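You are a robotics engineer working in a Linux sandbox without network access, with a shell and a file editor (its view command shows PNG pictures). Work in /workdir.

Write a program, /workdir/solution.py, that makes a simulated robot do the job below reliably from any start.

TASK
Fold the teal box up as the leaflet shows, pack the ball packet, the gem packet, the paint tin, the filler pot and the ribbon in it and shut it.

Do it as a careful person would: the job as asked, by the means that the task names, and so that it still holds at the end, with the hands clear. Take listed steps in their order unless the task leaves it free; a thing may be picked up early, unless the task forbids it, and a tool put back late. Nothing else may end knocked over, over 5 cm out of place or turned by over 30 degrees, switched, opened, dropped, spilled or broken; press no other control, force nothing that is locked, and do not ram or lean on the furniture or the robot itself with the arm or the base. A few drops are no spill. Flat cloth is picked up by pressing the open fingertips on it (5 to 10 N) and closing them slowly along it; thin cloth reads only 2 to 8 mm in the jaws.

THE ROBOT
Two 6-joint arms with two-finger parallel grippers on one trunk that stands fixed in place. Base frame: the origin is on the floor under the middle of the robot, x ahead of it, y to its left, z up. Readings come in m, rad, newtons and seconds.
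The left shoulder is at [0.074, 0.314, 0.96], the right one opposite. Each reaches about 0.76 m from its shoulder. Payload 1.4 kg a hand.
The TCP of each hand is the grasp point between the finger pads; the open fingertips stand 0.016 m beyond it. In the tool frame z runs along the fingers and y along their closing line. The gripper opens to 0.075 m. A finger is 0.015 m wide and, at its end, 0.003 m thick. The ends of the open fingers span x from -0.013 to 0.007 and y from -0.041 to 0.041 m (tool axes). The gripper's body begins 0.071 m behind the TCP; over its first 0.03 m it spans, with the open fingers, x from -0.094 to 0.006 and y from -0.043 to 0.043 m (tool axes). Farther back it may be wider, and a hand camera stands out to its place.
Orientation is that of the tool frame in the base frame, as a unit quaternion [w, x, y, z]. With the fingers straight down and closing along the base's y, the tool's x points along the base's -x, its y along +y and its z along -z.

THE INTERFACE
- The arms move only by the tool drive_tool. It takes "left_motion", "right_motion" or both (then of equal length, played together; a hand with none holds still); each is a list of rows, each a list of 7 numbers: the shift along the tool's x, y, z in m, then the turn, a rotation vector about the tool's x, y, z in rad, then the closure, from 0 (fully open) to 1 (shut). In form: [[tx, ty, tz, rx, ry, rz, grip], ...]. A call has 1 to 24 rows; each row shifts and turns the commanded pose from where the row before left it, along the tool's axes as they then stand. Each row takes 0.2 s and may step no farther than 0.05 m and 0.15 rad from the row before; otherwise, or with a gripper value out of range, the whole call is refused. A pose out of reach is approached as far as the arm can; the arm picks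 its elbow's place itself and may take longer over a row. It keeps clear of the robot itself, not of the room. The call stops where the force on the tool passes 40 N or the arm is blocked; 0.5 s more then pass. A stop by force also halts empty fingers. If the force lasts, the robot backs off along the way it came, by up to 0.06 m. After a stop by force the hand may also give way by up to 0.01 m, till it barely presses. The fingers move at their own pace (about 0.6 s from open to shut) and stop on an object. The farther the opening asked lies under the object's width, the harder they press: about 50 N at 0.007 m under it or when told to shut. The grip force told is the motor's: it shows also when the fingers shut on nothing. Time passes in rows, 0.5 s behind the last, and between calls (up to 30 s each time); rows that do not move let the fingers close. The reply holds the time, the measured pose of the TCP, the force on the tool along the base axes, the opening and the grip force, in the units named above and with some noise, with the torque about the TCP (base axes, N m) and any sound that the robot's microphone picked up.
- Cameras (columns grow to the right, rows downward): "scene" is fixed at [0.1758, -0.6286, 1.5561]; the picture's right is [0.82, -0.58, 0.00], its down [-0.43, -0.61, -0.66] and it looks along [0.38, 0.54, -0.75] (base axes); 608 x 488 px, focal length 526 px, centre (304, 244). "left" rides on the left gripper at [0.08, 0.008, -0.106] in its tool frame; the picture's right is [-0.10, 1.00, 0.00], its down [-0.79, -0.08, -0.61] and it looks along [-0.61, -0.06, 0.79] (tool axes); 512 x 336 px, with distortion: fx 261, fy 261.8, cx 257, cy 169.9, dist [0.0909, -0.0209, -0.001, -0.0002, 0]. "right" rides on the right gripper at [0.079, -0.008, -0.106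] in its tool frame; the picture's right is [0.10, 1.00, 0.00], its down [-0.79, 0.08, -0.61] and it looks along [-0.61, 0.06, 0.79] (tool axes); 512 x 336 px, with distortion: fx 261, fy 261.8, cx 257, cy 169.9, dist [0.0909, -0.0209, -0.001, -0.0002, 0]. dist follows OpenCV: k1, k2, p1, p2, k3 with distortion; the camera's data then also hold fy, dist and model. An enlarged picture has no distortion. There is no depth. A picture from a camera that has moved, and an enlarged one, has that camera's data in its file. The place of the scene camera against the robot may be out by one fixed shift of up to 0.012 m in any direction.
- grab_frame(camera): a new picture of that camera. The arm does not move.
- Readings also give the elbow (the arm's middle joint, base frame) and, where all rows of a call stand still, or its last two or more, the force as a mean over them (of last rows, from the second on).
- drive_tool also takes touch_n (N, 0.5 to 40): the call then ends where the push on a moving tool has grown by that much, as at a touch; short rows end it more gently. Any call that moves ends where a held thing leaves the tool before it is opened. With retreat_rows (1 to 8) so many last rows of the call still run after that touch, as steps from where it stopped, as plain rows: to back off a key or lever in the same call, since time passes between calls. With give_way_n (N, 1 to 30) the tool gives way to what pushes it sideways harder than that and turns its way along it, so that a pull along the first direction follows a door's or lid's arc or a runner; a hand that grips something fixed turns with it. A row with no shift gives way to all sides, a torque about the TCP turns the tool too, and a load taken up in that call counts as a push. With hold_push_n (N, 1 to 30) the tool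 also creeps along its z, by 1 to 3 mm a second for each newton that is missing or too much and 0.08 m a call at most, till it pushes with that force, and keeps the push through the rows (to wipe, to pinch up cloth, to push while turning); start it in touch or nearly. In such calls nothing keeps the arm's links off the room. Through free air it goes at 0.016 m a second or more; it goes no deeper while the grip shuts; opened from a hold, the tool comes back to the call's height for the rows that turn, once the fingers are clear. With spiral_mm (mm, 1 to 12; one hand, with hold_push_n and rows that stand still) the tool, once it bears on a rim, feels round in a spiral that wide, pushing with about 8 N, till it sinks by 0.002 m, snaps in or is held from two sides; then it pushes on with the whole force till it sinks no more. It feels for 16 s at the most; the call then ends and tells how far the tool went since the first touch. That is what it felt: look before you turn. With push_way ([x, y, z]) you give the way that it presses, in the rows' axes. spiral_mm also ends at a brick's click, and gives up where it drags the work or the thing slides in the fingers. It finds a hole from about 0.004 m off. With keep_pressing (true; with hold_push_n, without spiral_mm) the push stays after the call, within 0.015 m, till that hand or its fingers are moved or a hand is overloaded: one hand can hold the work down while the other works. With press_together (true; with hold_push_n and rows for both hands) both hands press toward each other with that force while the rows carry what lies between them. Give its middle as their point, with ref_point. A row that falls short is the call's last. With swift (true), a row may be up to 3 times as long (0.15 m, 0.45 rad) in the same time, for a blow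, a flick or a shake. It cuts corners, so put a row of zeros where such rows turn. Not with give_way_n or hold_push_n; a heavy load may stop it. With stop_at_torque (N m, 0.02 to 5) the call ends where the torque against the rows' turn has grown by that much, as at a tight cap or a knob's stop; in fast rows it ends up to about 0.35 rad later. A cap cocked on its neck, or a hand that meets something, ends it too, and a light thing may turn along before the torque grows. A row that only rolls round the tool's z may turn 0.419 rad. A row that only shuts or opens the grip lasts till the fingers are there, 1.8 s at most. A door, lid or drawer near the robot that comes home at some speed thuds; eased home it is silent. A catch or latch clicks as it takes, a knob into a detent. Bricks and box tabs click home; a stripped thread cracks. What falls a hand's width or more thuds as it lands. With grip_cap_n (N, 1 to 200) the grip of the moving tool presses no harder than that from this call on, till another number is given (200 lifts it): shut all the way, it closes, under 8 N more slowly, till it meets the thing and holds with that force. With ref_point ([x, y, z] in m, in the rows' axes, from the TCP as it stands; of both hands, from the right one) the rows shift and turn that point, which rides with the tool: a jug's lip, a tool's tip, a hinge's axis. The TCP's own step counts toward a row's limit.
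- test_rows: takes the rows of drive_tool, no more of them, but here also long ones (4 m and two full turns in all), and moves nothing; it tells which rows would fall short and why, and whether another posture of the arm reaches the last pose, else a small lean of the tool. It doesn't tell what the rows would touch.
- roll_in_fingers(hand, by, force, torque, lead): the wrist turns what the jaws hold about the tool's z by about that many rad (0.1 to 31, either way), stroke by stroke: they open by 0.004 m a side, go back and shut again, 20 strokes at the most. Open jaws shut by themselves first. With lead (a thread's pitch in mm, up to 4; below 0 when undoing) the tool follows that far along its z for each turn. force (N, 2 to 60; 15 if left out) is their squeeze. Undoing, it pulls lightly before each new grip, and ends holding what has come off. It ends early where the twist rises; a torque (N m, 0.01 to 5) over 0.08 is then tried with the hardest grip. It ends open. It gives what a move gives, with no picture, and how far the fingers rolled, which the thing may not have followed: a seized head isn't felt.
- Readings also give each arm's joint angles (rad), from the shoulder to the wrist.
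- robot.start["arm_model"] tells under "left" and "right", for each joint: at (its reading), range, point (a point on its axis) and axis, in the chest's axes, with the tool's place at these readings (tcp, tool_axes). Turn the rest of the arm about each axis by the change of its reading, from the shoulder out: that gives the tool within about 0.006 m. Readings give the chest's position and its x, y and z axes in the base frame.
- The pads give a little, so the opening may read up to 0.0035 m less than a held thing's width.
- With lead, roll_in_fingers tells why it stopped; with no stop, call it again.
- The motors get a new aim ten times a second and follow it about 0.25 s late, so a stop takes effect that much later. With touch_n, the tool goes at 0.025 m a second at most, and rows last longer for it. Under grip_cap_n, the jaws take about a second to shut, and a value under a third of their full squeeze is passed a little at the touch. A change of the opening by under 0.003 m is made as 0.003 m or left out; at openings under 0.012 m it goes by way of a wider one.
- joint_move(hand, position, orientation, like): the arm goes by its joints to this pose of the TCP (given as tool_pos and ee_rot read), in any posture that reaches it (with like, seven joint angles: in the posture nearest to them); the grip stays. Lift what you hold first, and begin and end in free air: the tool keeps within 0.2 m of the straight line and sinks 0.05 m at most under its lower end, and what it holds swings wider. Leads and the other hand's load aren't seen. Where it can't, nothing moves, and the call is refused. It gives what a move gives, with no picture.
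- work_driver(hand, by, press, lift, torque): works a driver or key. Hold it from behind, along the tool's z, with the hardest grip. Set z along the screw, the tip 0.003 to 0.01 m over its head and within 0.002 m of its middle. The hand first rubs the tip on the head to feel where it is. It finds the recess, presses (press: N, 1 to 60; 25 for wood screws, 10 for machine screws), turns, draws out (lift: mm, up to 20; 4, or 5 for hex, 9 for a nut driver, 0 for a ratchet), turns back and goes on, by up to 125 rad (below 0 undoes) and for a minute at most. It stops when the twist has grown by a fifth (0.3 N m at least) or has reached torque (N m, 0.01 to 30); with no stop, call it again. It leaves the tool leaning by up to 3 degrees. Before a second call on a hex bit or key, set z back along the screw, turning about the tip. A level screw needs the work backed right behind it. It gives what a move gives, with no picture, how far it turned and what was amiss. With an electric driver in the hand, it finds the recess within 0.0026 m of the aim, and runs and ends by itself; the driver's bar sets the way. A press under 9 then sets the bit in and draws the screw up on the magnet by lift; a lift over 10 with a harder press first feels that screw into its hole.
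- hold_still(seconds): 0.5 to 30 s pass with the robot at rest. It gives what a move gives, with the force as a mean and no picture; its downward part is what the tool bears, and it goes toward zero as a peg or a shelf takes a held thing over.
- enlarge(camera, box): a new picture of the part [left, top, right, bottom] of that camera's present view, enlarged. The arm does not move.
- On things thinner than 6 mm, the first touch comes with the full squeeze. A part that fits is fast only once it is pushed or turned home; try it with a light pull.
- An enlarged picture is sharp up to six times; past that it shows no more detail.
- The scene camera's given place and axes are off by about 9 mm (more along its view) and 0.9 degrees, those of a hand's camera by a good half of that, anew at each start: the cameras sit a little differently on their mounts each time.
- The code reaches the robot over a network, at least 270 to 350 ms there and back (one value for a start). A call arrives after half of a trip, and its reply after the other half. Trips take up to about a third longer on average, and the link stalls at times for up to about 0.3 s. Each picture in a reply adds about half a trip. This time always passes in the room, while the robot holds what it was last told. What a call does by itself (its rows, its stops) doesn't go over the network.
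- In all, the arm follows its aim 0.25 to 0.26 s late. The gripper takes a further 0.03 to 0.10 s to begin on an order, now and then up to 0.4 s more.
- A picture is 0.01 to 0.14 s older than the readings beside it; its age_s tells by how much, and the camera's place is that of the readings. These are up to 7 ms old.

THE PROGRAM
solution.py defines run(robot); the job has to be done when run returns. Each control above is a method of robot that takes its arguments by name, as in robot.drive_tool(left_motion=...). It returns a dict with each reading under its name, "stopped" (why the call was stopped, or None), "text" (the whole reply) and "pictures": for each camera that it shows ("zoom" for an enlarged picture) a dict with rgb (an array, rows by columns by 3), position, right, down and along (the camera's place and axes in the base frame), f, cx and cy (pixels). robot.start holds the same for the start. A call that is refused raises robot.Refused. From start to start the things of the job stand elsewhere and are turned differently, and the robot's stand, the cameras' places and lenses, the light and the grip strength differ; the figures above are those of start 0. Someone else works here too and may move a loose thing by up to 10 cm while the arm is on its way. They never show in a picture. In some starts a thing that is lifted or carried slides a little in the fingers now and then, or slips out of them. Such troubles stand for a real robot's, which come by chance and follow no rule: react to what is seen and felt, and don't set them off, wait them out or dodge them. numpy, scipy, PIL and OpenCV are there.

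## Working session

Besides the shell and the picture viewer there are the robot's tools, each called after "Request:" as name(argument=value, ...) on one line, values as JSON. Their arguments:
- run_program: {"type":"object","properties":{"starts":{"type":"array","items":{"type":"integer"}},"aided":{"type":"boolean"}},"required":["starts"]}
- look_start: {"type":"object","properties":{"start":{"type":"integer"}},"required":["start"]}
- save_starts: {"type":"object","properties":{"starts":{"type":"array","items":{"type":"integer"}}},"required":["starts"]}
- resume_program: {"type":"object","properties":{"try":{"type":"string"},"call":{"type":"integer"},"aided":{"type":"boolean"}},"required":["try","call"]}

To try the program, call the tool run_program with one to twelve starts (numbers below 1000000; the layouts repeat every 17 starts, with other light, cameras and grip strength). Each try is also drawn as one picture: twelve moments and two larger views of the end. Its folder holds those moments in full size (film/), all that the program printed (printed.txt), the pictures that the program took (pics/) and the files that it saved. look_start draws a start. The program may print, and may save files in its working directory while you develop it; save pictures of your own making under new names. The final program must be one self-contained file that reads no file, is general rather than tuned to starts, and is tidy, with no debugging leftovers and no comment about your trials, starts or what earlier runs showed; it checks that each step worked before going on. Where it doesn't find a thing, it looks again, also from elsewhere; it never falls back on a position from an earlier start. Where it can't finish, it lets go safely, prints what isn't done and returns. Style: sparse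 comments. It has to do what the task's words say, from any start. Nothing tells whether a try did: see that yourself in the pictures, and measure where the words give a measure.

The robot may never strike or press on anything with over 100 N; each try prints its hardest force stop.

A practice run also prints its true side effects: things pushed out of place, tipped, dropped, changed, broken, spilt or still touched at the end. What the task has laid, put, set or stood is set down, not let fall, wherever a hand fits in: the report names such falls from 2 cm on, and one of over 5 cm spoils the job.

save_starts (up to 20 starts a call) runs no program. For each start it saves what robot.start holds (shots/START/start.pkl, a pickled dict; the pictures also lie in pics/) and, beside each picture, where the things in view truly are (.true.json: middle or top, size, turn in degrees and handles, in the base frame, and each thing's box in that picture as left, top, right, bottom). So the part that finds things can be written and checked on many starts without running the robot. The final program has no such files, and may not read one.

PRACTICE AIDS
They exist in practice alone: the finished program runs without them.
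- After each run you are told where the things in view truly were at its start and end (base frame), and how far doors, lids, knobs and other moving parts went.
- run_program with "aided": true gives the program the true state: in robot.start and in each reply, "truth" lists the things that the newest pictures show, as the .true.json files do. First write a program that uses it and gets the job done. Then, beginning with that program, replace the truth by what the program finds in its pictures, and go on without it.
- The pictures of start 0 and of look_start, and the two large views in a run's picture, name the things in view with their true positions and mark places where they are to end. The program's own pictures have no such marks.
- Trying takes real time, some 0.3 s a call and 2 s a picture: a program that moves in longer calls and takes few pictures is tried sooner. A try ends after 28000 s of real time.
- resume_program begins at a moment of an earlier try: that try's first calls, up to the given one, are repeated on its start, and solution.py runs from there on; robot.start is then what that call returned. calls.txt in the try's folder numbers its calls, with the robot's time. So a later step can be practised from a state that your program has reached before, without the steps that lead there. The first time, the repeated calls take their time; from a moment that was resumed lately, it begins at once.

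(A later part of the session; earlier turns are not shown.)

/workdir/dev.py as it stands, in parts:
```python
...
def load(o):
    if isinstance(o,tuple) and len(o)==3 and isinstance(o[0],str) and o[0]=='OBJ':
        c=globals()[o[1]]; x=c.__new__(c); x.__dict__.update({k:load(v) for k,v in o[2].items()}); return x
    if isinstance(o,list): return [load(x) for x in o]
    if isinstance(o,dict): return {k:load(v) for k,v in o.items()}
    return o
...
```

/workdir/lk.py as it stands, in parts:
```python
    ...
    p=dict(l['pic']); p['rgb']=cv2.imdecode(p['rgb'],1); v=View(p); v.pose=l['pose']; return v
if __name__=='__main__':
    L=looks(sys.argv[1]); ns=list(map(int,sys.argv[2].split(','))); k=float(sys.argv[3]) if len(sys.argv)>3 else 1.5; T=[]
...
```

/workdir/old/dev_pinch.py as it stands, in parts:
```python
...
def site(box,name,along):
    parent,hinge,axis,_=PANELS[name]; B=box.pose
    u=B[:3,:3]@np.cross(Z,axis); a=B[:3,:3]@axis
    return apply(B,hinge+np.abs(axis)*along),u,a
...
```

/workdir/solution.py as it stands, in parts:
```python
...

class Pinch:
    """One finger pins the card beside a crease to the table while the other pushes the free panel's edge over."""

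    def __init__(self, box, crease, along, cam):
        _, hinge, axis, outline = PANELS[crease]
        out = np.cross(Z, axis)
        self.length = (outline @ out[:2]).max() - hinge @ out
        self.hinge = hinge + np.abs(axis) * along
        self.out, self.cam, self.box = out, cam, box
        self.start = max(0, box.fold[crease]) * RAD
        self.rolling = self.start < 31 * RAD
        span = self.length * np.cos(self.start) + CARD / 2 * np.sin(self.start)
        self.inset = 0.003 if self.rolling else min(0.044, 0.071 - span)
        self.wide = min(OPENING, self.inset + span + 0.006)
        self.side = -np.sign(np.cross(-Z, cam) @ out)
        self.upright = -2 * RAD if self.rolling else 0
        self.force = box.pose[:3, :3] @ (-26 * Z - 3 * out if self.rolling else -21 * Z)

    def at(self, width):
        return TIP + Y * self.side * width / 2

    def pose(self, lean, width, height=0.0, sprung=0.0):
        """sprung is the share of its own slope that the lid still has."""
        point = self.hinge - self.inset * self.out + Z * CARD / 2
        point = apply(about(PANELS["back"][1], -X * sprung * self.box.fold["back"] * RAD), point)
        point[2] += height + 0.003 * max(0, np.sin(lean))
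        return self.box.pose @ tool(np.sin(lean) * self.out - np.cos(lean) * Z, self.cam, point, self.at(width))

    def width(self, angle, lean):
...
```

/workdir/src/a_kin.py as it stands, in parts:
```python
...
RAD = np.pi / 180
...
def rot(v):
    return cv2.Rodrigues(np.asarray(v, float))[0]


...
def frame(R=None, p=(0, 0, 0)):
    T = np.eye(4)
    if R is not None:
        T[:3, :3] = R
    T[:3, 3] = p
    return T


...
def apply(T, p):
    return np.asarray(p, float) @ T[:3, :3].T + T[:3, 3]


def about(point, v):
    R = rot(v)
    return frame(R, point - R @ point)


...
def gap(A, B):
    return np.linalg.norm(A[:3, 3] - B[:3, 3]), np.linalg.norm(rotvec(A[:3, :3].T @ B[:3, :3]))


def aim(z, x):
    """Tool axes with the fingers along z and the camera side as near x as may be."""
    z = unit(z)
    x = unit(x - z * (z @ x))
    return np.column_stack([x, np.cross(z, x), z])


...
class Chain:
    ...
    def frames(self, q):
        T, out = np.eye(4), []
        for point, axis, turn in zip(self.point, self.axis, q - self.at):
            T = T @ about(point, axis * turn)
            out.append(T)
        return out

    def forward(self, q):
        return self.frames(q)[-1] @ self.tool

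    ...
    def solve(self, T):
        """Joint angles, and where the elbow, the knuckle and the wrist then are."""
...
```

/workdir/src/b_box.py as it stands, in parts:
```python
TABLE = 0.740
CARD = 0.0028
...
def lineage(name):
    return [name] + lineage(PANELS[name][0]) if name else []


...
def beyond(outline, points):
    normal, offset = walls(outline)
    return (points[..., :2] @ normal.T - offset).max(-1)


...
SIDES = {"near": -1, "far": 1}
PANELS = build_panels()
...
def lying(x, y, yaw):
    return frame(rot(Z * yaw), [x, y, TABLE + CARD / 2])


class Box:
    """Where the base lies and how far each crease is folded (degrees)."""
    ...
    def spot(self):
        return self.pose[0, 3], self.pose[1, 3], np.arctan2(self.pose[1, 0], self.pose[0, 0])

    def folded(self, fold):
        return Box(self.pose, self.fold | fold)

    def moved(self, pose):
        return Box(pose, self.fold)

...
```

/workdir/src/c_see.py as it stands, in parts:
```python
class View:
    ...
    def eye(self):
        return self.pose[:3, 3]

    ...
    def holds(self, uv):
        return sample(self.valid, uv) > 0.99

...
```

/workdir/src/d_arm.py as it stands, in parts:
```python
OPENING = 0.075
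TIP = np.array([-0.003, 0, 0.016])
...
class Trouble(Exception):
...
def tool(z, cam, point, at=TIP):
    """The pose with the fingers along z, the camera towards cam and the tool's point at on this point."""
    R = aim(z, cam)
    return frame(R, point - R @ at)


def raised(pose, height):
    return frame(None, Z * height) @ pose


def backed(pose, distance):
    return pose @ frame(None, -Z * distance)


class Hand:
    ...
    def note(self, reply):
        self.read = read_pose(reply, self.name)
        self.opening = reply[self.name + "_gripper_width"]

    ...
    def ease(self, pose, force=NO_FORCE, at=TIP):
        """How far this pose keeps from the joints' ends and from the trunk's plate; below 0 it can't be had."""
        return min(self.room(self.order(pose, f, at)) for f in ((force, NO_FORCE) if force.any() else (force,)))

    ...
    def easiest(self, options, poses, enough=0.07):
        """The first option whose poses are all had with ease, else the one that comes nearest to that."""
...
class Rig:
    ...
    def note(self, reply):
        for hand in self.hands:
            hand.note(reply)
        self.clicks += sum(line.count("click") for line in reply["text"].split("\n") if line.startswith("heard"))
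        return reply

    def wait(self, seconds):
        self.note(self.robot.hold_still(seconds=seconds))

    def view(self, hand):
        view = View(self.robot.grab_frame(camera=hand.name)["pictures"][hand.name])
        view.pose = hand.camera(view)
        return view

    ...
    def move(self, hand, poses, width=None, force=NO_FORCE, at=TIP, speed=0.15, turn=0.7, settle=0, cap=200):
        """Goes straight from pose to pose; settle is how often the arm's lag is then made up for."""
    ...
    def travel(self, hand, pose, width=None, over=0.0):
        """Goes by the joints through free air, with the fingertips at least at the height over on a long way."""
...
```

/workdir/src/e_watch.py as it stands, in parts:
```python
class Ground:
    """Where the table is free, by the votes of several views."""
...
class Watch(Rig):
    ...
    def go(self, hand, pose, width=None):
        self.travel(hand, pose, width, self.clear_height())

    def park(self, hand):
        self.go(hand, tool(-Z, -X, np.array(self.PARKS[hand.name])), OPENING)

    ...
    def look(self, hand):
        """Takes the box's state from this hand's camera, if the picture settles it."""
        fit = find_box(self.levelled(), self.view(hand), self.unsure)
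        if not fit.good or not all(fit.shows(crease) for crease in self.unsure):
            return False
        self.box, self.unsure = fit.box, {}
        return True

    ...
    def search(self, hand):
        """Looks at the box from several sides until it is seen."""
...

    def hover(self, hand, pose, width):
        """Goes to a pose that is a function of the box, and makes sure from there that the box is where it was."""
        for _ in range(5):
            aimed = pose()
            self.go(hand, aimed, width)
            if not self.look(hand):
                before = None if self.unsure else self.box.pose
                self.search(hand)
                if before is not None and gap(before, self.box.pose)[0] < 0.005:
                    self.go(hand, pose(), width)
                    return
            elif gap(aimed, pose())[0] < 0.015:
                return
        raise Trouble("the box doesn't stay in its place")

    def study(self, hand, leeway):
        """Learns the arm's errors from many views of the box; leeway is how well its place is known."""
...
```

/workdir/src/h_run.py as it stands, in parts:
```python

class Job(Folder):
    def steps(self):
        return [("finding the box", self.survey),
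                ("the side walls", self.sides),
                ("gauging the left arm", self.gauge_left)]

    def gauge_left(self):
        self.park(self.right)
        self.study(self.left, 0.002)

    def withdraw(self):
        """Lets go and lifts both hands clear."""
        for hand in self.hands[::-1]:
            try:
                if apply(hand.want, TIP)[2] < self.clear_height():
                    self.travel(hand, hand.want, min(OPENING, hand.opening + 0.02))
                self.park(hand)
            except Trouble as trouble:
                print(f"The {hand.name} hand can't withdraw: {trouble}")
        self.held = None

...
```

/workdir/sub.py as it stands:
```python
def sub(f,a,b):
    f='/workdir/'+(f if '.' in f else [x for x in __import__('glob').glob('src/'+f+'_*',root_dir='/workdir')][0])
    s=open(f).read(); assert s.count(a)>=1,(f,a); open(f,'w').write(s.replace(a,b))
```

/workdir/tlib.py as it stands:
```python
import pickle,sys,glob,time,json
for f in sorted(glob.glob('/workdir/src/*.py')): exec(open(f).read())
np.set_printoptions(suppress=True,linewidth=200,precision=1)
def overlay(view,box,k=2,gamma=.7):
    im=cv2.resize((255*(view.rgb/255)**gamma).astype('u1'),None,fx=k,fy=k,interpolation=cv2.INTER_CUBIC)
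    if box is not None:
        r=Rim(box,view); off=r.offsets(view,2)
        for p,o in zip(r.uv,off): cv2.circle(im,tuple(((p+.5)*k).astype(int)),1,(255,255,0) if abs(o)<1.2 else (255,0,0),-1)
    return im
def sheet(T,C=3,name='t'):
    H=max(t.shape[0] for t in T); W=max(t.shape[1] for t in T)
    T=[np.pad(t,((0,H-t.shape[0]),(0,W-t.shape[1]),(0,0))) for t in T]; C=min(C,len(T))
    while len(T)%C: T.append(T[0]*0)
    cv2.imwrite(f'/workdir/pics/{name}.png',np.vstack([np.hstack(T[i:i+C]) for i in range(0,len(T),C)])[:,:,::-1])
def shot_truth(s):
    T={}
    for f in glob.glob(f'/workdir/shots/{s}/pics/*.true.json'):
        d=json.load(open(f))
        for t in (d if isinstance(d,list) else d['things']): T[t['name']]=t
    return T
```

```bash
cd /workdir && cp -r src old/src2 && python3 - <<'E'
import re
from sub import sub
# ---- arms know of each other
sub('d','''        self.clicks += sum(''','''        for hand, other in (self.hands, self.hands[::-1]):
            hand.others = other.balls(other.read)
        self.clicks += sum(''')
sub('d','''        self.clicks = 0
''','''        self.clicks = 0
        self.note(robot.start)
''')
sub('d','reply["text"].split("\\n") if','reply.get("text", "").split("\\n") if')
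sub('d','''    def room(self, q):
        told = self.chain.forward(q)
        elbow, knuckle, wrist = self.chain.solve(told)[1]
        balls = np.vstack([apply(told, self.BALLS[:, :3]), wrist, knuckle, (elbow + 3 * knuckle) / 4])
        off = np.hypot(np.maximum(balls[:, 0] - 0.175, 0), np.maximum(np.abs(balls[:, 2] - 0.858) - 0.038, 0))
        room = (off - np.r_[self.BALLS[:, 3], 0.05, 0.04, 0.05]).min()
        return min((q - self.chain.range[:, 0]).min(), (self.chain.range[:, 1] - q).min(), 3 * room)
''','''    def balls(self, pose):
        elbow, knuckle, wrist = self.chain.solve(pose)[1]
        centres = np.vstack([apply(pose, self.BALLS[:, :3]), wrist, knuckle, (elbow + 3 * knuckle) / 4])
        return np.c_[centres, np.r_[self.BALLS[:, 3], 0.05, 0.04, 0.05]]

    def room(self, q):
        balls = self.balls(self.chain.forward(q))
        plate = np.hypot(np.maximum(balls[:, 0] - 0.175, 0), np.maximum(np.abs(balls[:, 2] - 0.858) - 0.038, 0))
        other = (np.linalg.norm(balls[:, None, :3] - self.others[:, :3], axis=2) - self.others[:, 3]).min(1)
        room = (np.minimum(plate, other) - balls[:, 3]).min()
        return min((q - self.chain.range[:, 0]).min(), (self.chain.range[:, 1] - q).min(), 3 * room)
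''')
sub('d',"from the joints' ends and from the trunk's plate; below 0 it can't be had.","from the joints' ends, the trunk's plate and the other arm; below 0 it can't be had.")
sub('d','[0.015] * 3, [0.004] * 3,','[0.015] * 3, 0.004, 0.004, 0.007,')
# ---- ground
sub('e','''        flat = [(view.teal > 0.15) | (view.teal < -0.12) & (view.rgb[..., 0] > 70) for view in views]
''','''        warmth = [(view.rgb[..., 0] - view.rgb[..., 2]) / (view.rgb[..., 0] + 25) for view in views]
        wood = np.percentile(warmth, 80)
        flat = [(view.teal > 0.15) | (warm > 0.55 * wood) for view, warm in zip(views, warmth)]
''')
sub('e','''            near = np.linalg.norm(points - view.eye, axis=-1) ** -2
            vote = near * view.holds(uv)''','''            steep = (view.eye[2] - TABLE) / np.linalg.norm(points - view.eye, axis=-1)
            vote = steep ** 8 * view.holds(uv)''')
sub('e','np.arange(-0.12, 0.001, self.CELL))','np.arange(-0.2, 0.001, self.CELL))')
sub('e','''        self.ground = Ground(self.study(self.right, 0.03))
''','''        views = self.study(self.right, 0.03)
        for x, y, lean in ((0.37, 0.04, 0), (0.48, 0, 0.25), (0.47, -0.15, 0.2), (0.36, -0.3, -0.2)):
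            self.go(self.right, tool([lean, 0, -1], -X, np.array([x, y, TABLE + 0.19])))
            views.append(self.view(self.right))
        self.ground = Ground(views)
''')
E
cat > src/f_fold.py <<'E'


class Site:
    """A place on a crease, and the side on which the hand's camera is to be."""

    def __init__(self, box, crease, along, cam):
        _, hinge, self.axis, outline = PANELS[crease]
        self.box, self.crease, self.cam = box, crease, cam
        self.out = np.cross(Z, self.axis)
        self.hinge = hinge + np.abs(self.axis) * along
        self.length = (outline @ self.out[:2]).max() - hinge @ self.out
        self.start = max(0, box.fold[crease]) * RAD


class Pinch(Site):
    """One finger pins the card beside a crease to the table while the other pushes the free panel's edge over."""

    def __init__(self, *site):
        super().__init__(*site)
        self.rolling = self.start < 42 * RAD
        span = self.length * np.cos(self.start) + CARD / 2 * np.sin(self.start)
        self.inset = 0.003 if self.rolling else min(0.044, 0.071 - span)
        self.wide = min(OPENING, self.inset + span + 0.006)
        self.side = -np.sign(np.cross(-Z, self.cam) @ self.out)
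        self.upright = -2 * RAD if self.rolling else 0
        self.force = self.box.pose[:3, :3] @ (-26 * Z - 3 * self.out if self.rolling else -21 * Z)

    def at(self, width):
        return TIP + Y * self.side * width / 2

    def pose(self, lean, width, height=0.0, sprung=0.0):
        """sprung is the share of its own slope that the lid still has."""
        point = self.hinge - self.inset * self.out + Z * CARD / 2
        point = apply(about(PANELS["back"][1], -X * sprung * self.box.fold["back"] * RAD), point)
        point[2] += height + 0.003 * max(0, np.sin(lean))
        return self.box.pose @ tool(np.sin(lean) * self.out - np.cos(lean) * Z, self.cam, point, self.at(width))

    def width(self, angle, lean):
        c, d, rest = CARD / 2, self.inset, angle - lean
        if rest < np.pi / 2:
            return self.length * np.cos(rest) + c * np.sin(rest) + d * np.cos(lean) - c * np.sin(lean)
        return (c + d * np.sin(angle) + c * np.cos(angle)) / np.sin(rest)

    def stroke(self, goal, most):
        """Leans and openings that take the panel to the goal while its edge slides up the pad."""
        reach = np.arccos(np.clip((0.004 - self.inset * np.cos(most)) / self.length, -1, 1)) + most
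        angles = np.arange(self.start, min(goal, reach), 3 * RAD) + 3 * RAD
        leans = np.clip((angles - 55 * RAD) / 2.2, 0, most)
        return [(lean, self.width(angle, lean)) for angle, lean in zip(np.minimum(angles, min(goal, reach)), leans)]

    def key_poses(self, lean):
        return [self.pose(0, OPENING, 0.08, 1), (self.pose(0, self.wide), self.force, self.at(self.wide)),
                (self.pose(lean * RAD, 0.06), self.force, self.at(0.06))]


class Twist(Site):
    """The jaws shut on a half-raised panel at a slant, the lead, and then turn it about its crease."""

    def __init__(self, box, crease, along, cam, tilt, lead):
        super().__init__(box, crease, along, cam)
        self.edge = self.hinge + self.length * self.out
        self.z = -np.cos(tilt * RAD) * self.out - np.sin(tilt * RAD) * cam
        self.lead = lead * RAD
        self.taken = self.start + self.lead
        height = apply(box.frames[crease], self.edge)[2] - TABLE
        self.depth = min(0.02, (height - 0.006) / np.sin(self.taken) - 0.01 * abs(np.sin(tilt * RAD)))

    def pose(self, angle):
        grip = tool(self.z, self.cam, self.edge - self.depth * self.out)
        return self.box.folded({self.crease: angle}).frames[self.crease] @ grip

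    def entry(self, back=0.0):
        grip = tool(self.z, self.cam, self.edge + (back - self.depth) * self.out + Z * self.depth * np.tan(self.lead) / 2)
        return self.box.frames[self.crease] @ about(self.edge, self.axis * self.lead) @ grip

    def key_poses(self, goal):
        return [self.entry(0.055), self.entry(), self.pose(90), self.pose(goal)]


class Folder(Watch):
    """Folds single panels."""

    def __init__(self, robot):
        super().__init__(robot)
        self.held = None

    def seize(self):
        self.grip(self.right, 0)
        if not 0.0003 < self.right.opening < 0.006:
            raise Trouble("the card isn't in the fingers")

    def let_go(self, width=0.03, back=0.045):
        self.grip(self.right, width)
        self.move(self.right, backed(self.right.want, back))
        self.held = None

    def turn(self, pose, start, goal, rest):
        """Holds a seized panel bent for a while, and lets it back before letting go."""
        self.move(self.right, [pose(angle) for angle in np.linspace(start, goal, 16)], speed=0.08)
        self.wait(7)
        self.move(self.right, [pose(angle) for angle in np.linspace(goal, rest, 8)], speed=0.08)

    def twist(self, t, goal):
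        hand = self.right
        self.move(hand, t.entry(0.012), settle=1)
        self.move(hand, t.entry(), speed=0.04)
        self.seize()
        t.depth = np.clip(t.length - (apply(hand.pose, TIP)[2] - TABLE) / np.sin(t.taken), t.depth, t.length - 0.014)
        self.turn(t.pose, t.taken / RAD, goal, max(t.taken / RAD, 75))
        self.let_go(0.035, 0.06)

    def pinch(self, p, goal):
        hand, lean = self.right, p.upright
        most = hand.easiest((36, 33, 30, 27, 24), p.key_poses, 0.05) * RAD
        slopes = np.linspace(1, 0, 5) if p.box.fold["back"] > 3 else [0]
        self.move(hand, p.pose(lean, p.wide, 0.058 if p.start > 0.2 else 0.03, slopes[0]), p.wide, settle=1)
        self.move(hand, [p.pose(lean, p.wide, 0.004, s) for s in slopes], speed=0.08, settle=2)
        self.move(hand, p.pose(lean, p.wide, -0.004), speed=0.03)
        self.move(hand, p.pose(lean, p.wide), force=p.force, at=p.at(p.wide))
        width = p.width(p.start, lean)
        if p.rolling:
            self.move(hand, [p.pose(lean, width)] * 6, width - 0.008, p.force, p.at(width), cap=8)
            width = hand.opening
            self.move(hand, [p.pose(lean, width)] * 3, width - 0.004, p.force, p.at(width))
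            for lean in (most / 2, most):
                self.move(hand, p.pose(lean, width), None, p.force, p.at(width), turn=0.35)
        else:
            stroke = p.stroke(goal * RAD, most)
            for part in (stroke[i:i + 12] for i in range(0, len(stroke), 12)):
                lean, width = part[-1]
                self.move(hand, [p.pose(*way) for way in part], [w - 0.001 for _, w in part], p.force, p.at(width), turn=0.15)
        self.wait(7)
        widths = list(np.linspace(hand.opening, OPENING, 5))
        self.move(hand, [p.pose(lean, w) for w in widths], widths, 0.6 * p.force, hand.at)
        self.move(hand, [p.pose(lean, OPENING, 0.002, s) for s in slopes[::-1]], speed=0.08)
        self.move(hand, p.pose(0, OPENING, 0.08, slopes[0]))

    def twist_options(self, name, along, goal):
        """The way of twisting that gets nearest to the goal, or None where the panel is too low for that."""
        angle, way = self.box.fold[name], np.abs(PANELS[name][2])
        leads = [lead for lead in (36, 43, 49) if angle + lead > 57 and angle > 19] if angle < 50 else [0, 15, 30]
        cams = (-way, way)
        for far in np.arange(min(goal, 135), 95, -6):
            for how in itertools.product(leads, (0, 18, -18, 32, -32), cams):
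                how = along, how[2], how[1], how[0]
                if all(self.right.ease(pose) > 0.05 for pose in Twist(self.box, name, *how).key_poses(far)):
                    return how, far

    def crease(self, name, site, least, goal):
        """Bends a crease until it stays at the least angle; card springs back, so the goal lies far beyond."""
        def pinch():
            return Pinch(self.box, name, *site)

        for _ in range(12):
            self.hover(self.right, lambda: pinch().pose(0, OPENING, 0.08, 1), OPENING)
            angle = self.box.fold[name]
            if angle >= least:
                return
            how, far = (angle < 48 or goal < 120) and self.twist_options(name, site[0], goal) or (None, goal)
            if how:
                self.hover(self.right, lambda: Twist(self.box, name, *how).entry(0.055), 0.036)
            self.unsure = ({"back": (0, 36)} if "back" in lineage(name) else {}) | {name: (max(-4, angle - 15), 110)}
            if how:
                self.twist(Twist(self.box, name, *how), far)
            else:
                self.pinch(pinch(), goal)
        raise Trouble(f"the {name} panel doesn't stay up")

    def side_site(self, sides):
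        options = [(side, (along, cam)) for along in (0, -0.04) for side in sides for cam in (-Y, Y)]
        return self.right.easiest(options, lambda o: Pinch(self.box, o[0], *o[1]).key_poses(33), 0.15)

    def side_grip(self, side, along, tilt, cam, angle=None):
        """The pose in the box's frame of a hand that holds a side wall by its faces."""
        s = SIDES[side]
        grip = tool([-s * np.cos(tilt * RAD), np.sin(tilt * RAD), 0], cam, np.array([s * 0.1095, along, 0]))
        return Box(np.eye(4), {side: self.box.fold[side] if angle is None else angle}).frames[side] @ grip

    def take_side(self, side, *how):
        self.hover(self.right, lambda: backed(self.box.pose @ self.side_grip(side, *how), 0.05), 0.036)
        self.move(self.right, self.box.pose @ self.side_grip(side, *how), settle=1)
        self.seize()
        self.held = self.side_grip(side, *how, 89)
        self.unsure = {side: (55, 100)}
        self.carry(np.eye(4))

    def carry(self, *tilts, speed=0.06):
        """Moves the box in the right hand through these poses, given in the frame in which it lies."""
        self.move(self.right, [self.box.pose @ T @ self.held for T in tilts], speed=speed, turn=5 * speed, settle=1)

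    def slide(self, spot):
        self.box = self.box.moved(lying(*spot))
        self.carry(np.eye(4))

    def lies_at(self, spot):
        shift, turn = gap(self.box.pose, lying(*spot))
        return shift < 0.012 and turn < 4 * RAD

    def bring(self, spot, sides=tuple(SIDES)):
        """Slides the box to a spot by a side wall that stands."""
        options = list(itertools.product(sides, (0, -0.04), (0, 20), (-Y, Y)))
        for _ in range(4):
            if self.lies_at(spot):
                return
            how = self.right.easiest(options, lambda o: [backed(T @ self.side_grip(*o), d) for d in (0, 0.05)
                                                         for T in (self.box.pose, lying(*spot))])
            self.take_side(*how)
            self.slide(spot)
            self.let_go()
            self.see(self.right)
        raise Trouble("the box can't be brought to a free spot")

    def flat_spot(self):
        return self.ground.spot((0.41, -0.17), [(-0.088, 0.147, -0.15, 0.15), (-0.08, 0.09, 0.15, 0.225),
                                                (-0.04, 0.02, 0.225, 0.26), (-0.05, 0.135, -0.35, -0.15)])

    def tray_spot(self):
        return self.ground.spot((0.40, -0.03), [(-0.08, 0.11, -0.15, 0.15), (-0.07, 0.135, -0.35, -0.15)])
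E
cat > src/g_build.py <<'E'


class Builder(Folder):
    """Folds the box step by step."""

    # in the box's frame: where the left hand pins the blank, where its fingers point, its camera's side
    PINS = {"far back ear": ((-0.03, 0.17), (0, -0.45, -0.9), (-1, 0.5, 0)),
            "near back ear": ((-0.03, 0.17), (0, -0.45, -0.9), (-1, 0.5, 0)),
            "far front ear": ((-0.05, 0.18), (0.2, -0.45, -0.9), (-1, 0.5, 0)),
            "near front ear": ((0.05, 0.18), (0, -0.5, -0.86), (-1, 0.3, 0))}

    def sides(self):
        for _ in SIDES:
            flat = [side for side in ("far", "near") if self.box.fold[side] < 68]
            if flat:
                self.crease(*self.side_site(flat), 71, 140)
            self.bring(self.flat_spot(), [side for side in SIDES if self.box.fold[side] > 60])

    def gauge_left(self):
        self.park(self.right)
        self.study(self.left, 0.002)

    def pin(self, point, z, cam):
        """The left hand pins the blank to the table with a corner of its shut fingers."""
        at = TIP - 0.01 * X * np.sign(aim(z, np.array(cam))[2, 0])

        def pose(height):
            return self.box.pose @ tool(z, np.array(cam), np.r_[point, CARD / 2 + height], at)

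        self.hover(self.left, lambda: pose(0.09), 0)
        self.move(self.left, pose(0.008), settle=1)
        self.move(self.left, pose(-0.004), speed=0.03)
        self.move(self.left, pose(0), force=-12 * Z, at=at)

    def unpin(self):
        self.move(self.left, self.left.want)
        self.move(self.left, raised(self.left.want, 0.09))

    def ear(self, name, least, goal):
        """Takes an ear by its faces from above and twists it in."""
        side = PANELS[name][0]
        s, e = SIDES[side], PANELS[name][2][0]

        def pose(angle, tilt, upright=87):
            grip = tool([-s * np.cos(tilt * RAD), -e * np.sin(tilt * RAD), 0], Y * e * s, np.array([s * 0.1135, e * 0.1305, 0]))
            return self.box.folded({side: upright, name: angle}).frames[name] @ grip

        def entry(lead, tilt):
            angle = self.box.fold[name]
            return frame(pose(angle + lead, tilt)[:3, :3], pose(angle, tilt, self.box.fold[side])[:3, 3])

        def key_poses(how):
            return [backed(entry(*how), 0.06), entry(*how)] + [pose(angle, how[1]) for angle in (60, 105, goal)]

        for _ in range(4):
            lead, tilt = self.right.easiest(list(itertools.product((0, 12, 22, 30), (0, 10, 20))), key_poses)
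            self.hover(self.right, lambda: backed(entry(lead, tilt), 0.06), 0.04)
            if self.box.fold[name] > least:
                return
            self.move(self.right, entry(lead, tilt), settle=1)
            self.unsure = {side: (55, 100), name: (0, 125)}
            self.grip(self.right, 0.015)
            self.seize()
            self.turn(lambda angle: pose(angle, tilt), self.box.fold[name] + lead, goal, 88)
            self.let_go(0.026, 0.07)
            self.see(self.right)
            if self.box.fold[name] > least:
                return
        raise Trouble(f"the {name} doesn't stay in")

    def ears(self):
        self.bring(self.flat_spot())
        pinned = None
        for name, pin in self.PINS.items():
            least, goal = (70, 138) if "front" in name else (76, 149)
            if self.box.fold[name] > least:
                continue
            if pin != pinned:
                if pinned:
                    self.unpin()
                    self.aside()
                self.pin(*pin)
                pinned = pin
            self.ear(name, least, goal)
        if pinned:
            self.unpin()

    def aside(self):
        self.go(self.right, tool(-Z, -X, apply(self.box.pose, [-0.07, -0.1, 0.13])))

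    def astride(self, point, tilt, width=0.0, finger=0, lean=0):
        """A hand whose jaws close along the box's y, pointing back by tilt; finger 1 is the front one, -1 the other."""
        z = rot(-X * tilt * RAD) @ [np.sin(lean * RAD), 0, -np.cos(lean * RAD)]
        return self.box.pose @ tool(z, -X, np.array(point), TIP + Y * finger * width / 2 + X * 0.0005 * lean)

    def front(self):
        """The right hand lifts the blank's front end for the left to get under it and push the wall up."""
        def wedge(y, z):
            return self.astride([-0.01, y, z], 52)

        for _ in range(3):
            if self.box.fold["front"] > 27:
                return
            self.bring(self.flat_spot())
            self.take_side("near", -0.03, 30, -Y)
            self.carry(about(PANELS["back"][1] - Z * CARD / 2, X * 10 * RAD))
            self.go(self.left, wedge(0.23, 0.11), 0)
            self.move(self.left, wedge(0.215, 0.024), settle=1)
            self.move(self.left, wedge(0.168, 0.022), speed=0.05)
            self.carry(np.eye(4))
            self.unsure |= {"front": (0, 75)}
            arc = [(25, 0.078), (35, 0.07), (50, 0.06), (65, 0.048), (80, 0.042), (86, 0.04)]
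            self.move(self.left, [wedge(0.09 + r * np.cos(a * RAD), r * np.sin(a * RAD)) for a, r in arc], speed=0.06, settle=1)
            self.wait(6)
            self.move(self.left, [wedge(0.125, 0.045), wedge(0.19, 0.06), wedge(0.22, 0.13)], speed=0.08)
            self.see(self.left)
        raise Trouble("the front wall doesn't stay up")

    def roll_over(self):
        """The left hand folds the wall's top and the inner wall over and clamps them to the front wall."""
        hand, x = self.left, -0.01

        def push(front, top, inner, tilt, width, lean, off=0.0):
            panel = Box(np.eye(4), {"front": front, "top": top, "inner": inner}).frames["inner"]
            point = apply(panel, [x, 0.1895, -CARD / 2 - off]) + Y * 0.003 * np.clip((100 - top - inner) / 20, 0, 1)
            width = min(0.056, (0.089 - point[1]) / np.cos(tilt * RAD)) if width is None else width
            return self.astride(point, tilt, width, -1, lean), width

        def clamp(height, width, lean, tilt=0):
            return self.astride([x, 0.088, height], tilt, width, 1, lean)

        start = self.box.fold["front"]
        lean = hand.easiest((0, 8, 14, 20), lambda a: [push(85, 50, 13, 20, 0.056, a)[0], clamp(0.008, 0.034, a),
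                                                       clamp(0.09, 0.05, a), (clamp(0.004, 0.009, a), -20 * Z)])
        behind = push(start, 0, 0, 50, 0, lean, 0.016)[0]
        self.go(hand, frame(None, self.box.pose[:3, :3] @ [0, 0.025, 0.06]) @ behind, 0)
        self.move(hand, [frame(None, self.box.pose[:3, :3] @ [0, 0.025, 0.005]) @ behind, behind], speed=0.08, settle=1)
        self.unsure |= {"front": (25, 95), "top": (0, 95), "inner": (0, 125)}
        for press, part in ((2, [(start, 0, 0, 45, 0), (max(start, 60), 5, 5, 35, 0.02), (80, 12, 12, 25, 0.04),
                                 (85, 30, 13, 22, 0.056), (85, 50, 13, 20, 0.056)]),
                            (4, [(85, 70, 13, 20, 0.056), (86, 88, 13, 18, 0.056)]),
                            (7, [(87, 88, 25, 15, None), (88, 88, 40, 10, None)])):
            poses, widths = zip(*(push(*way, lean) for way in part))
            self.move(hand, list(poses), list(widths), -press * Z, speed=0.04)
        self.move(hand, clamp(0.02, 0.04, lean, 5), 0.04, -7 * Z, speed=0.03)
        self.move(hand, clamp(0.008, 0.034, lean), 0.034, -4 * Z, speed=0.03, settle=2)
        for width in (0.026, 0.02, 0.014, 0.009, 0.005):
            self.move(hand, [clamp(0.008, width, lean)] * 2, width, speed=0.03)
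        self.move(hand, [clamp(0.008, 0.009, lean)] * 4, 0, speed=0.03)
        self.grip(hand, 0.03)
        self.move(hand, clamp(0.09, 0.03, lean))

    def press_home(self):
        """Presses on the wall's top till the tabs click into their slots."""
        def pose(x, height, lean):
            z = [0, -np.sin(lean * RAD), -np.cos(lean * RAD)]
            return self.box.pose @ tool(z, Y, np.array([x, 0.0815, height]))

        for x, press in ((0, 12), (-0.04, 16), (0.04, 16), (0, 25)):
            if self.clicks >= 2:
                return
            lean = self.left.easiest((0, 8, 15), lambda a: [pose(x, 0.085, a), (pose(x, 0.055, a), -press * Z)])
            self.travel(self.left, pose(x, 0.085, lean), 0)
            self.move(self.left, pose(x, 0.063, lean), settle=2)
            self.move(self.left, pose(x, 0.052, lean), speed=0.03)
            self.move(self.left, [pose(x, 0.055, lean)] * 3, force=-press * Z)
            self.move(self.left, pose(x, 0.055, lean))
            self.move(self.left, pose(x, 0.085, lean))
        if self.clicks < 2:
            raise Trouble("the tabs don't click")

    def tray(self):
        if self.held is None:
            self.take_side("near", -0.03, 30, -Y)
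        self.slide(self.tray_spot())
        if self.box.fold["inner"] < 80:
            self.roll_over()
            self.box = self.box.folded({"front": 89, "top": 76, "inner": 103, "far": 89, "near": 89,
                                        "far front ear": 90, "near front ear": 90})
            self.unsure = {}
        self.press_home()
        self.box = self.box.folded({"top": 81, "inner": 98})
        self.let_go()
        self.park(self.left)

    def back(self):
        """Tips the tray over its back edge, so that the table folds the back wall."""
        for _ in range(3):
            if self.box.fold["back"] > 15:
                return
            self.take_side("near", 0, -22, -Y)
            self.unsure = {"back": (0, 45)}
            tilts = [about(PANELS["back"][1] - Z * CARD / 2, X * angle * RAD) for angle in np.linspace(0, 88, 13)]
            self.carry(*tilts, speed=0.1)
            self.carry(*tilts[::-1], speed=0.1)
            self.let_go()
            self.see(self.right)
        raise Trouble("the back wall doesn't stay up")

    def steady(self):
        """The left hand holds the tray down with the front wall's top edge in the gap between its fingers."""
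        def pose(y, z):
            return self.astride([-0.045, y, z], 60, 0.012, 1)

        self.hover(self.left, lambda: pose(0.13, 0.11), 0.012)
        self.move(self.left, pose(0.1, 0.051), settle=2)
        self.move(self.left, pose(0.087, 0.051), speed=0.03, settle=1)
        self.move(self.left, pose(0.087, 0.042), speed=0.03)
        self.move(self.left, pose(0.087, 0.044), force=-10 * Z)

    def unsteady(self):
        self.move(self.left, self.left.want)
        self.move(self.left, raised(backed(self.left.want, 0.03), 0.02))

    def wings(self):
        self.bring(self.tray_spot())
        self.aside()
        self.steady()
        for wing in ("far wing", "near wing"):
            if self.box.fold[wing] < 84:
                self.crease(wing, (-0.235, -Y), 84, 157)
        if self.box.fold["flap"] < 55:
            self.crease("flap", (-0.015, -X), 55, 110)
        self.unsteady()
        self.park(self.right)
E
python3 - <<'E'
import os; os.chdir('/workdir')
from sub import sub
sub('e','''    def hover(self''','''    def see(self, hand):
        if not self.look(hand):
            self.search(hand)

    def hover(self''')
s=open('src/h_run.py').read()
a=s.index('class Job'); b=s.index('    def withdraw')
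s=s[:a]+'''class Job(Builder):
    def steps(self):
        return [("finding the box", self.survey),
                ("the side walls", self.sides),
                ("gauging the left arm", self.gauge_left),
                ("the ears", self.ears),
                ("the front wall", self.front),
                ("the inner wall", self.tray),
                ("the back wall", self.back),
                ("the wings and the flap", self.wings)]

'''+s[b:]
open('src/i_run.py','w').write(s); os.remove('src/h_run.py')
E
cat > /tmp/e.py <<'E'
exec(open('/workdir/tlib.py').read())
np.set_printoptions(precision=2)
class R: pass
r=R(); r.start=pickle.load(open('shots/7/start.pkl','rb')); j=Job(r)
j.right.others=j.left.balls(tool(-Z,-X,np.array(j.PARKS['left'])))
def f(o): return None if o is None else '(cam%+d tilt%d lead%d ->%d)'%(o[0][1].sum(),o[0][2],o[0][3],o[1])
for x,y,yaw in ((.38,-.17,0),(.41,-.17,0),(.445,-.17,0),(.41,-.29,0),(.507,-.12,0),(.48,-.19,-12),(.36,-.18,-4),(.4,-.19,-28)):
    t0=time.time(); print(x,y,yaw,[(s,a,f(setattr(j,'box',Box(lying(x,y,yaw*RAD),{s:a})) or j.twist_options(s,0,140))) for s in SIDES for a in (23,33)],'%.1f'%(time.time()-t0))
for x,y in ((.38,-.03),(.40,-.03),(.435,-.03),(.40,-.19)):
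    print(x,y,[(s,a,f(setattr(j,'box',Box(lying(x,y,0),{s:a,'back':25})) or j.twist_options(s,al,g))) for s,al,g in (('far wing',-.235,157),('near wing',-.235,157),('flap',-.015,110)) for a in (23,33)])
    j.box=Box(lying(x,y,0),{'back':25}); print('    pinch',[j.right.easiest((36,33,30,27,24,20),Pinch(j.box,s,al,c).key_poses,.05) for s,al,c in (('far wing',-.235,-Y),('near wing',-.235,-Y),('flap',-.015,-X))])
E
python3 /tmp/e.py
```

```text
0.38 -0.17 0 [('near', 23, None), ('near', 33, '(cam-1 tilt18 lead49 ->135)'), ('far', 23, None), ('far', 33, '(cam+1 tilt-18 lead43 ->135)')] 0.6
0.41 -0.17 0 [('near', 23, '(cam+1 tilt-18 lead49 ->129)'), ('near', 33, '(cam+1 tilt-18 lead43 ->135)'), ('far', 23, None), ('far', 33, '(cam+1 tilt0 lead49 ->135)')] 0.4
0.445 -0.17 0 [('near', 23, '(cam+1 tilt-32 lead43 ->129)'), ('near', 33, '(cam+1 tilt-18 lead36 ->129)'), ('far', 23, None), ('far', 33, None)] 0.7
0.41 -0.29 0 [('near', 23, '(cam-1 tilt0 lead49 ->129)'), ('near', 33, '(cam-1 tilt0 lead43 ->129)'), ('far', 23, None), ('far', 33, '(cam-1 tilt0 lead49 ->135)')] 0.5
0.507 -0.12 0 [('near', 23, '(cam+1 tilt-32 lead36 ->123)'), ('near', 33, '(cam+1 tilt-32 lead36 ->123)'), ('far', 23, None), ('far', 33, None)] 0.9
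0.48 -0.19 -12 [('near', 23, '(cam-1 tilt32 lead36 ->129)'), ('near', 33, '(cam+1 tilt-32 lead36 ->135)'), ('far', 23, None), ('far', 33, None)] 0.6
0.36 -0.18 -4 [('near', 23, None), ('near', 33, None), ('far', 23, '(cam+1 tilt-18 lead49 ->135)'), ('far', 33, '(cam+1 tilt-32 lead36 ->135)')] 0.6
0.4 -0.19 -28 [('near', 23, '(cam-1 tilt0 lead49 ->129)'), ('near', 33, '(cam-1 tilt0 lead36 ->135)'), ('far', 23, '(cam+1 tilt-32 lead36 ->135)'), ('far', 33, '(cam-1 tilt32 lead36 ->135)')] 0.1
0.38 -0.03 [('far wing', 23, None), ('far wing', 33, '(cam+1 tilt-32 lead43 ->135)'), ('near wing', 23, '(cam+1 tilt-32 lead43 ->135)'), ('near wing', 33, '(cam+1 tilt-32 lead36 ->135)'), ('flap', 23, '(cam-1 tilt0 lead36 ->110)'), ('flap', 33, '(cam-1 tilt0 lead36 ->110)')]
    pinch [36, 36, 36]
0.4 -0.03 [('far wing', 23, None), ('far wing', 33, '(cam-1 tilt32 lead49 ->135)'), ('near wing', 23, '(cam+1 tilt-32 lead36 ->135)'), ('near wing', 33, '(cam+1 tilt-32 lead36 ->135)'), ('flap', 23, '(cam-1 tilt0 lead36 ->110)'), ('flap', 33, '(cam-1 tilt0 lead36 ->110)')]
    pinch [36, 36, 36]
0.435 -0.03 [('far wing', 23, None), ('far wing', 33, None), ('near wing', 23, '(cam+1 tilt-32 lead36 ->129)'), ('near wing', 33, '(cam+1 tilt-32 lead36 ->129)'), ('flap', 23, '(cam-1 tilt0 lead36 ->110)'), ('flap', 33, '(cam-1 tilt0 lead36 ->110)')]
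    pinch [36, 36, 36]
0.4 -0.19 [('far wing', 23, None), ('far wing', 33, '(cam-1 tilt0 lead49 ->135)'), ('near wing', 23, '(cam+1 tilt-18 lead36 ->123)'), ('near wing', 33, '(cam-1 tilt0 lead36 ->123)'), ('flap', 23, '(cam-1 tilt0 lead36 ->110)'), ('flap', 33, '(cam-1 tilt0 lead36 ->110)')]
    pinch [36, 36, 36]
```

```bash
cd /workdir && python3 - <<'E'
s=open('src/f_fold.py').read()
a=s.index('class Site'); b=s.index('    def at(self')
s=s[:a]+'''class Pinch:
    """Jaws that stand across a crease: one finger beside it, the other at the free panel's edge.

    A flat panel is rolled up a little by its edge, a half-raised one is hoisted into the jaws and turned,
    and a standing one is pushed over while its edge slides up the pad."""

    def __init__(self, box, crease, along, cam, goal=140):
        _, hinge, self.axis, outline = PANELS[crease]
        self.box, self.cam, self.goal = box, cam, goal * RAD
        self.out = np.cross(Z, self.axis)
        self.hinge = hinge + np.abs(self.axis) * along
        self.length = (outline @ self.out[:2]).max() - hinge @ self.out
        self.start = max(0, box.fold[crease]) * RAD
        self.way = "roll" if self.start < 22 * RAD else "hoist" if self.start < 52 * RAD or goal < 120 else "slide"
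        span = self.length * np.cos(self.start) + CARD / 2 * np.sin(self.start)
        self.inset = {"roll": 0.003, "hoist": 0.005, "slide": min(0.044, 0.071 - span)}[self.way]
        self.force = box.pose[:3, :3] @ {"roll": -26 * Z - 3 * self.out, "hoist": -4 * Z, "slide": -21 * Z}[self.way]
        self.wide = min(OPENING, self.inset + span + 0.006)
        self.side = -np.sign(np.cross(-Z, cam) @ self.out)

'''+s[b:]
a=s.index('    def stroke'); b=s.index('class Folder')
s=s[:a]+'''    def stroke(self, most):
        """Leans and openings that push a standing panel over."""
        goal = min(self.goal, np.arccos(np.clip((0.004 - self.inset * np.cos(most)) / self.length, -1, 1)) + most)
        angles = np.linspace(self.start, goal, 2 + int((goal - self.start) / (3 * RAD)))
        leans = np.clip((angles - max(self.start, 60 * RAD)) / 2.2, 0, most)
        return [(lean, self.width(angle, lean)) for angle, lean in zip(angles, leans)]

    def hoisted(self, angle):
        """Pose and opening of jaws that have the panel at this angle, its edge stuck to one pad."""
        depth = min(self.length * np.sin(self.start) - CARD / 2, self.length / 2)
        a = min(angle, np.pi / 2)
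        width = (depth * np.cos(a) + CARD) / np.sin(a)
        across = self.length * np.cos(a) + CARD / 2 * np.sin(a) - width / 2
        point = self.hinge + across * self.out + Z * (self.length * np.sin(max(self.start, a - 10 * RAD)) - depth)
        return self.box.pose @ about(self.hinge, self.axis * (angle - a)) @ tool(-Z, self.cam, point), width

    def key_poses(self, lean):
        last = (self.hoisted((90 + lean) * RAD)[0] if self.way == "hoist"
                else (self.pose(lean * RAD, 0.06), self.force, self.at(0.06)))
        return [self.pose(0, OPENING, 0.08, 1), (self.pose(0, self.wide), self.force, self.at(self.wide)), last]


'''+s[b:]
a=s.index('    def twist(self'); b=s.index('    def side_site')
s=s[:a]+'''    def roll(self, p, most):
        hand, lean = self.right, -2 * RAD
        width = p.width(p.start, lean)
        self.move(hand, [p.pose(lean, width)] * 6, width - 0.008, p.force, p.at(width), cap=8)
        width = hand.opening
        self.move(hand, [p.pose(lean, width)] * 3, width - 0.004, p.force, p.at(width))
        self.move(hand, [p.pose(most / 2, width), p.pose(most, width)], None, p.force, p.at(width), turn=0.35)
        self.wait(6)
        self.release(p, most)

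    def push_over(self, p, most):
        stroke = p.stroke(most)
        for part in (stroke[i:i + 12] for i in range(0, len(stroke), 12)):
            self.move(self.right, [p.pose(*way) for way in part], [width - 0.001 for _, width in part], p.force,
                      p.at(part[-1][1]), turn=0.15)
        self.wait(7)
        self.release(p, stroke[-1][0])

    def release(self, p, lean):
        widths = list(np.linspace(self.right.opening, OPENING, 5))
        self.move(self.right, [p.pose(lean, width) for width in widths], widths, 0.6 * p.force, self.right.at)
        self.move(self.right, p.pose(lean, OPENING, 0.002))

    def hoist(self, p, most):
        angles = np.arctan(1 / np.linspace(1 / np.tan(p.start), 0.05, 10))
        poses, widths = zip(*map(p.hoisted, angles))
        self.move(self.right, list(poses), list(widths), speed=0.025)
        self.seize()
        self.turn(lambda angle: p.hoisted(angle * RAD)[0], 90, min(p.goal / RAD, 90 + most / RAD), 85)
        self.grip(self.right, 0.04)

    def pinch(self, p):
        hand, lean = self.right, -2 * RAD if p.way == "roll" else 0
        most = hand.easiest(range(45 if p.way == "hoist" else 36, 20, -3), p.key_poses, 0.05) * RAD
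        slopes = np.linspace(1, 0, 5) if p.box.fold["back"] > 3 else [0]
        self.move(hand, p.pose(lean, p.wide, 0.058 if p.start > 0.2 else 0.03, slopes[0]), p.wide, settle=1)
        self.move(hand, [p.pose(lean, p.wide, 0.004, s) for s in slopes], speed=0.08, settle=2)
        self.move(hand, p.pose(lean, p.wide, -0.004), speed=0.03)
        self.move(hand, p.pose(lean, p.wide), force=p.force, at=p.at(p.wide))
        {"roll": self.roll, "hoist": self.hoist, "slide": self.push_over}[p.way](p, most)
        shifts = [p.pose(0, 0, 0, s)[:3, 3] - p.pose(0, 0)[:3, 3] for s in slopes[::-1]]
        self.move(hand, [frame(None, shift) @ hand.want for shift in shifts], speed=0.08)
        self.move(hand, [raised(hand.want, 0.03), p.pose(0, OPENING, 0.08, 1)], [hand.width, OPENING])

    def crease(self, name, site, least):
        """Bends a crease until it stays at the least angle; card springs back, so it is bent far beyond."""
        def plan():
            return Pinch(self.box, name, *site)

        for _ in range(12):
            self.hover(self.right, lambda: plan().pose(0, OPENING, 0.08, 1), OPENING)
            angle = self.box.fold[name]
            if angle >= least:
                return
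            self.unsure = ({"back": (0, 36)} if "back" in lineage(name) else {}) | {name: (max(-4, angle - 15), 110)}
            self.pinch(plan())
        raise Trouble(f"the {name} panel doesn't stay up")

'''+s[b:]
s=s.replace('''        point = apply(about(PANELS["back"][1], -X * sprung * self.box.fold["back"] * RAD), point)
''','''        if point[1] < PANELS["back"][1][1]:
            point = apply(about(PANELS["back"][1], -X * sprung * self.box.fold["back"] * RAD), point)
''')
open('src/f_fold.py','w').write(s)
from sub import sub
sub('g','self.crease(*self.side_site(flat), 71, 140)','self.crease(*self.side_site(flat), 71)')
sub('g','self.crease(wing, (-0.235, -Y), 84, 157)','self.crease(wing, (-0.235, -Y, 157), 84)')
sub('g','self.crease("flap", (-0.015, -X), 55, 110)','self.crease("flap", (-0.015, -X, 110), 55)')
E
cat > /tmp/e.py <<'E'
exec(open('/workdir/tlib.py').read())
np.set_printoptions(precision=2)
class R: pass
r=R(); r.start=pickle.load(open('shots/7/start.pkl','rb')); j=Job(r)
j.right.others=j.left.balls(tool(-Z,-X,np.array(j.PARKS['left'])))
for x,y,yaw in ((.38,-.17,0),(.445,-.17,0),(.41,-.29,0),(.507,-.12,0),(.36,-.18,-4)):
    j.box=Box(lying(x,y,yaw*RAD),{'near':30,'far':30})
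    print(x,y,[j.right.easiest(range(45,20,-3),Pinch(j.box,s,*j.side_site([s])[1]).key_poses,.05) for s in SIDES])
# dry run with a perfect robot: least ease of every move
class Dry(Job):
    log={}
    def play(s,hand,steps,cap=200):
        for q,w in steps:
            e=hand.room(q); k=(s.tag,hand.name); s.log[k]=min(s.log.get(k,9),e)
        hand.told=hand.read=hand.chain.forward(steps[-1][0]); hand.opening=max(.002,steps[-1][1])
        for h,o in (s.hands,s.hands[::-1]): h.others=o.balls(o.read)
    def wait(s,t): pass
    def anchor(s,h): pass
    def look(s,h):
        s.box=s.box.folded({k:{'ear':85,'ont':36,'ack':25,'ing':min(88,s.box.fold[k]+30),'lap':min(65,s.box.fold[k]+30)}.get(k[-3:],80) if k not in SIDES else 80 for k in s.unsure}); s.unsure={}; return True
    def ear(s,name,*a): s.tag=name; Job.ear(s,name,*a)
    def press_home(s):
        s.tag='press'
        try: Job.press_home(s)
        except Trouble: pass
if __name__=='__main__':
  for a,b in (((.41,-.17),(.40,-.03)),((.445,-.17),(.435,-.03)),((.38,-.17),(.385,-.03)),((.41,-.30),(.40,-.19)),((.41,-.24),(.40,-.12))):
    j=Dry(r); j.log={}; j.box=Box(lying(*a,0),{'near':78,'far':78}); j.flat_spot=lambda:(*a,0); j.tray_spot=lambda:(*b,0); j.tag='park'; j.park(j.left); j.park(j.right)
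    for n,f in j.steps()[3:]:
        j.tag=n; f()
    print(a,b,{k[0].replace('the ','')+k[1][0].upper():round(v,2) for k,v in j.log.items() if v<.06})
E
python3 /tmp/e.py
```

```text
0.38 -0.17 [42, 45]
0.445 -0.17 [36, 45]
0.41 -0.29 [39, 45]
0.507 -0.12 [24, 45]
0.36 -0.18 [45, 45]
(0.41, -0.17) (0.4, -0.03) {'far front earR': np.float64(0.03), 'back wallR': np.float64(0.05), 'wings and flapR': np.float64(-0.08)}
(0.445, -0.17) (0.435, -0.03) {'far front earR': np.float64(-0.26), 'far front earL': np.float64(0.05), 'back wallR': np.float64(0.01), 'wings and flapR': np.float64(-0.2)}
(0.38, -0.17) (0.385, -0.03) {'wings and flapR': np.float64(-0.04)}
(0.41, -0.3) (0.4, -0.19) {'far front earL': np.float64(-0.29), 'near front earL': np.float64(-0.29), 'front wallR': np.float64(-0.05), 'front wallL': np.float64(0.01), 'pressL': np.float64(-0.29), 'back wallR': np.float64(-0.47), 'wings and flapR': np.float64(-0.07)}
(0.41, -0.24) (0.4, -0.12) {'back wallR': np.float64(-0.15), 'wings and flapR': np.float64(-0.06)}
```

```bash
cd /workdir && cat > /tmp/e.py <<'E'
exec(open('/workdir/tlib.py').read())
import inspect
np.set_printoptions(precision=2)
class R: pass
r=R(); r.start=pickle.load(open('shots/7/start.pkl','rb'))
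def why(h,q):
    m=np.minimum(q-h.chain.range[:,0],h.chain.range[:,1]-q); e=h.room(q)
    if m.min()<=e+1e-9: i=m.argmin(); return 'J%d%s'%(i+1,'-' if q[i]<h.chain.range[i].mean() else '+')
    o=h.others; h.others=o+9*np.array([1,0,0,0]); e2=h.room(q); h.others=o
    return 'plate' if e2<=e+1e-9 else 'other'
class Dry(Job):
    log={}
    def play(s,hand,steps,cap=200):
        fr=[f for f in inspect.stack(0)[1:] if f.function not in('move','travel','go','grip','hover','carry','turn')][0]
        for q,w in steps:
            e=hand.room(q); k=(s.tag,hand.name[0],fr.function)
            if e<s.log.get(k,(9,))[0]: s.log[k]=(e,why(hand,q),fr.lineno)
        hand.told=hand.read=hand.chain.forward(steps[-1][0]); hand.opening=max(.002,steps[-1][1])
        for h,o in (s.hands,s.hands[::-1]): h.others=o.balls(o.read)
    def wait(s,t): pass
    def anchor(s,h): pass
    def look(s,h):
        s.box=s.box.folded({k:{'ear':85,'ont':36,'ack':25,'ing':min(88,s.box.fold[k]+30),'lap':min(65,s.box.fold[k]+30)}.get(k[-3:],80) if k not in SIDES else 80 for k in s.unsure}); s.unsure={}; return True
    def ear(s,name,*a): s.tag=name; Job.ear(s,name,*a)
    def crease(s,name,*a): s.tag=name; Job.crease(s,name,*a)
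    def press_home(s):
        try: Job.press_home(s)
        except Trouble: pass
def dry(a,b,steps=slice(3,8),lim=.04):
    j=Dry(r); j.log={}; j.box=Box(lying(*a),{'near':78,'far':78}); j.flat_spot=lambda:a; j.tray_spot=lambda:b; j.tag='park'; j.park(j.left); j.park(j.right)
    for n,f in j.steps()[steps]:
        j.tag=n; f()
    print(a,b,'; '.join('%s/%s/%s %.2f %s'%(k[0].replace('the ',''),k[1],k[2],v[0],v[1]) for k,v in j.log.items() if v[0]<lim))
    return j
if __name__=='__main__':
  for a,b in (((.41,-.17),(.40,-.03)),((.445,-.17),(.435,-.03)),((.38,-.17),(.385,-.03)),((.41,-.30),(.40,-.19)),((.41,-.24),(.40,-.12))): dry((*a,0),(*b,0))
E
python3 /tmp/e.py
```

```text
(0.41, -0.17, 0) (0.4, -0.03, 0) far front ear/r/ear 0.03 J6+; far front ear/r/seize 0.03 J6+; wings and flap/r/aside 0.01 J4+; near wing/r/pinch -0.08 J4+
(0.445, -0.17, 0) (0.435, -0.03, 0) far front ear/r/ear -0.26 J3-; far front ear/r/seize -0.26 J3-; back wall/r/take_side 0.01 J4+; back wall/r/let_go 0.03 J4+; wings and flap/r/aside 0.01 J3-; far wing/r/crease 0.02 J4+; far wing/r/pinch 0.02 J4+; near wing/r/pinch -0.20 J4+
(0.38, -0.17, 0) (0.385, -0.03, 0) wings and flap/r/aside 0.01 J4+; near wing/r/pinch -0.04 J4+
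(0.41, -0.3, 0) (0.4, -0.19, 0) far front ear/l/pin -0.29 J3-; near front ear/l/unpin -0.29 J3-; front wall/r/take_side 0.01 J6-; front wall/r/front -0.05 J6-; front wall/l/front 0.01 J3-; inner wall/l/press_home -0.29 J3-; back wall/r/back -0.47 J6-; near wing/r/pinch -0.07 J4+
(0.41, -0.24, 0) (0.4, -0.12, 0) back wall/r/back -0.15 J6-; near wing/r/pinch -0.06 J4+
```

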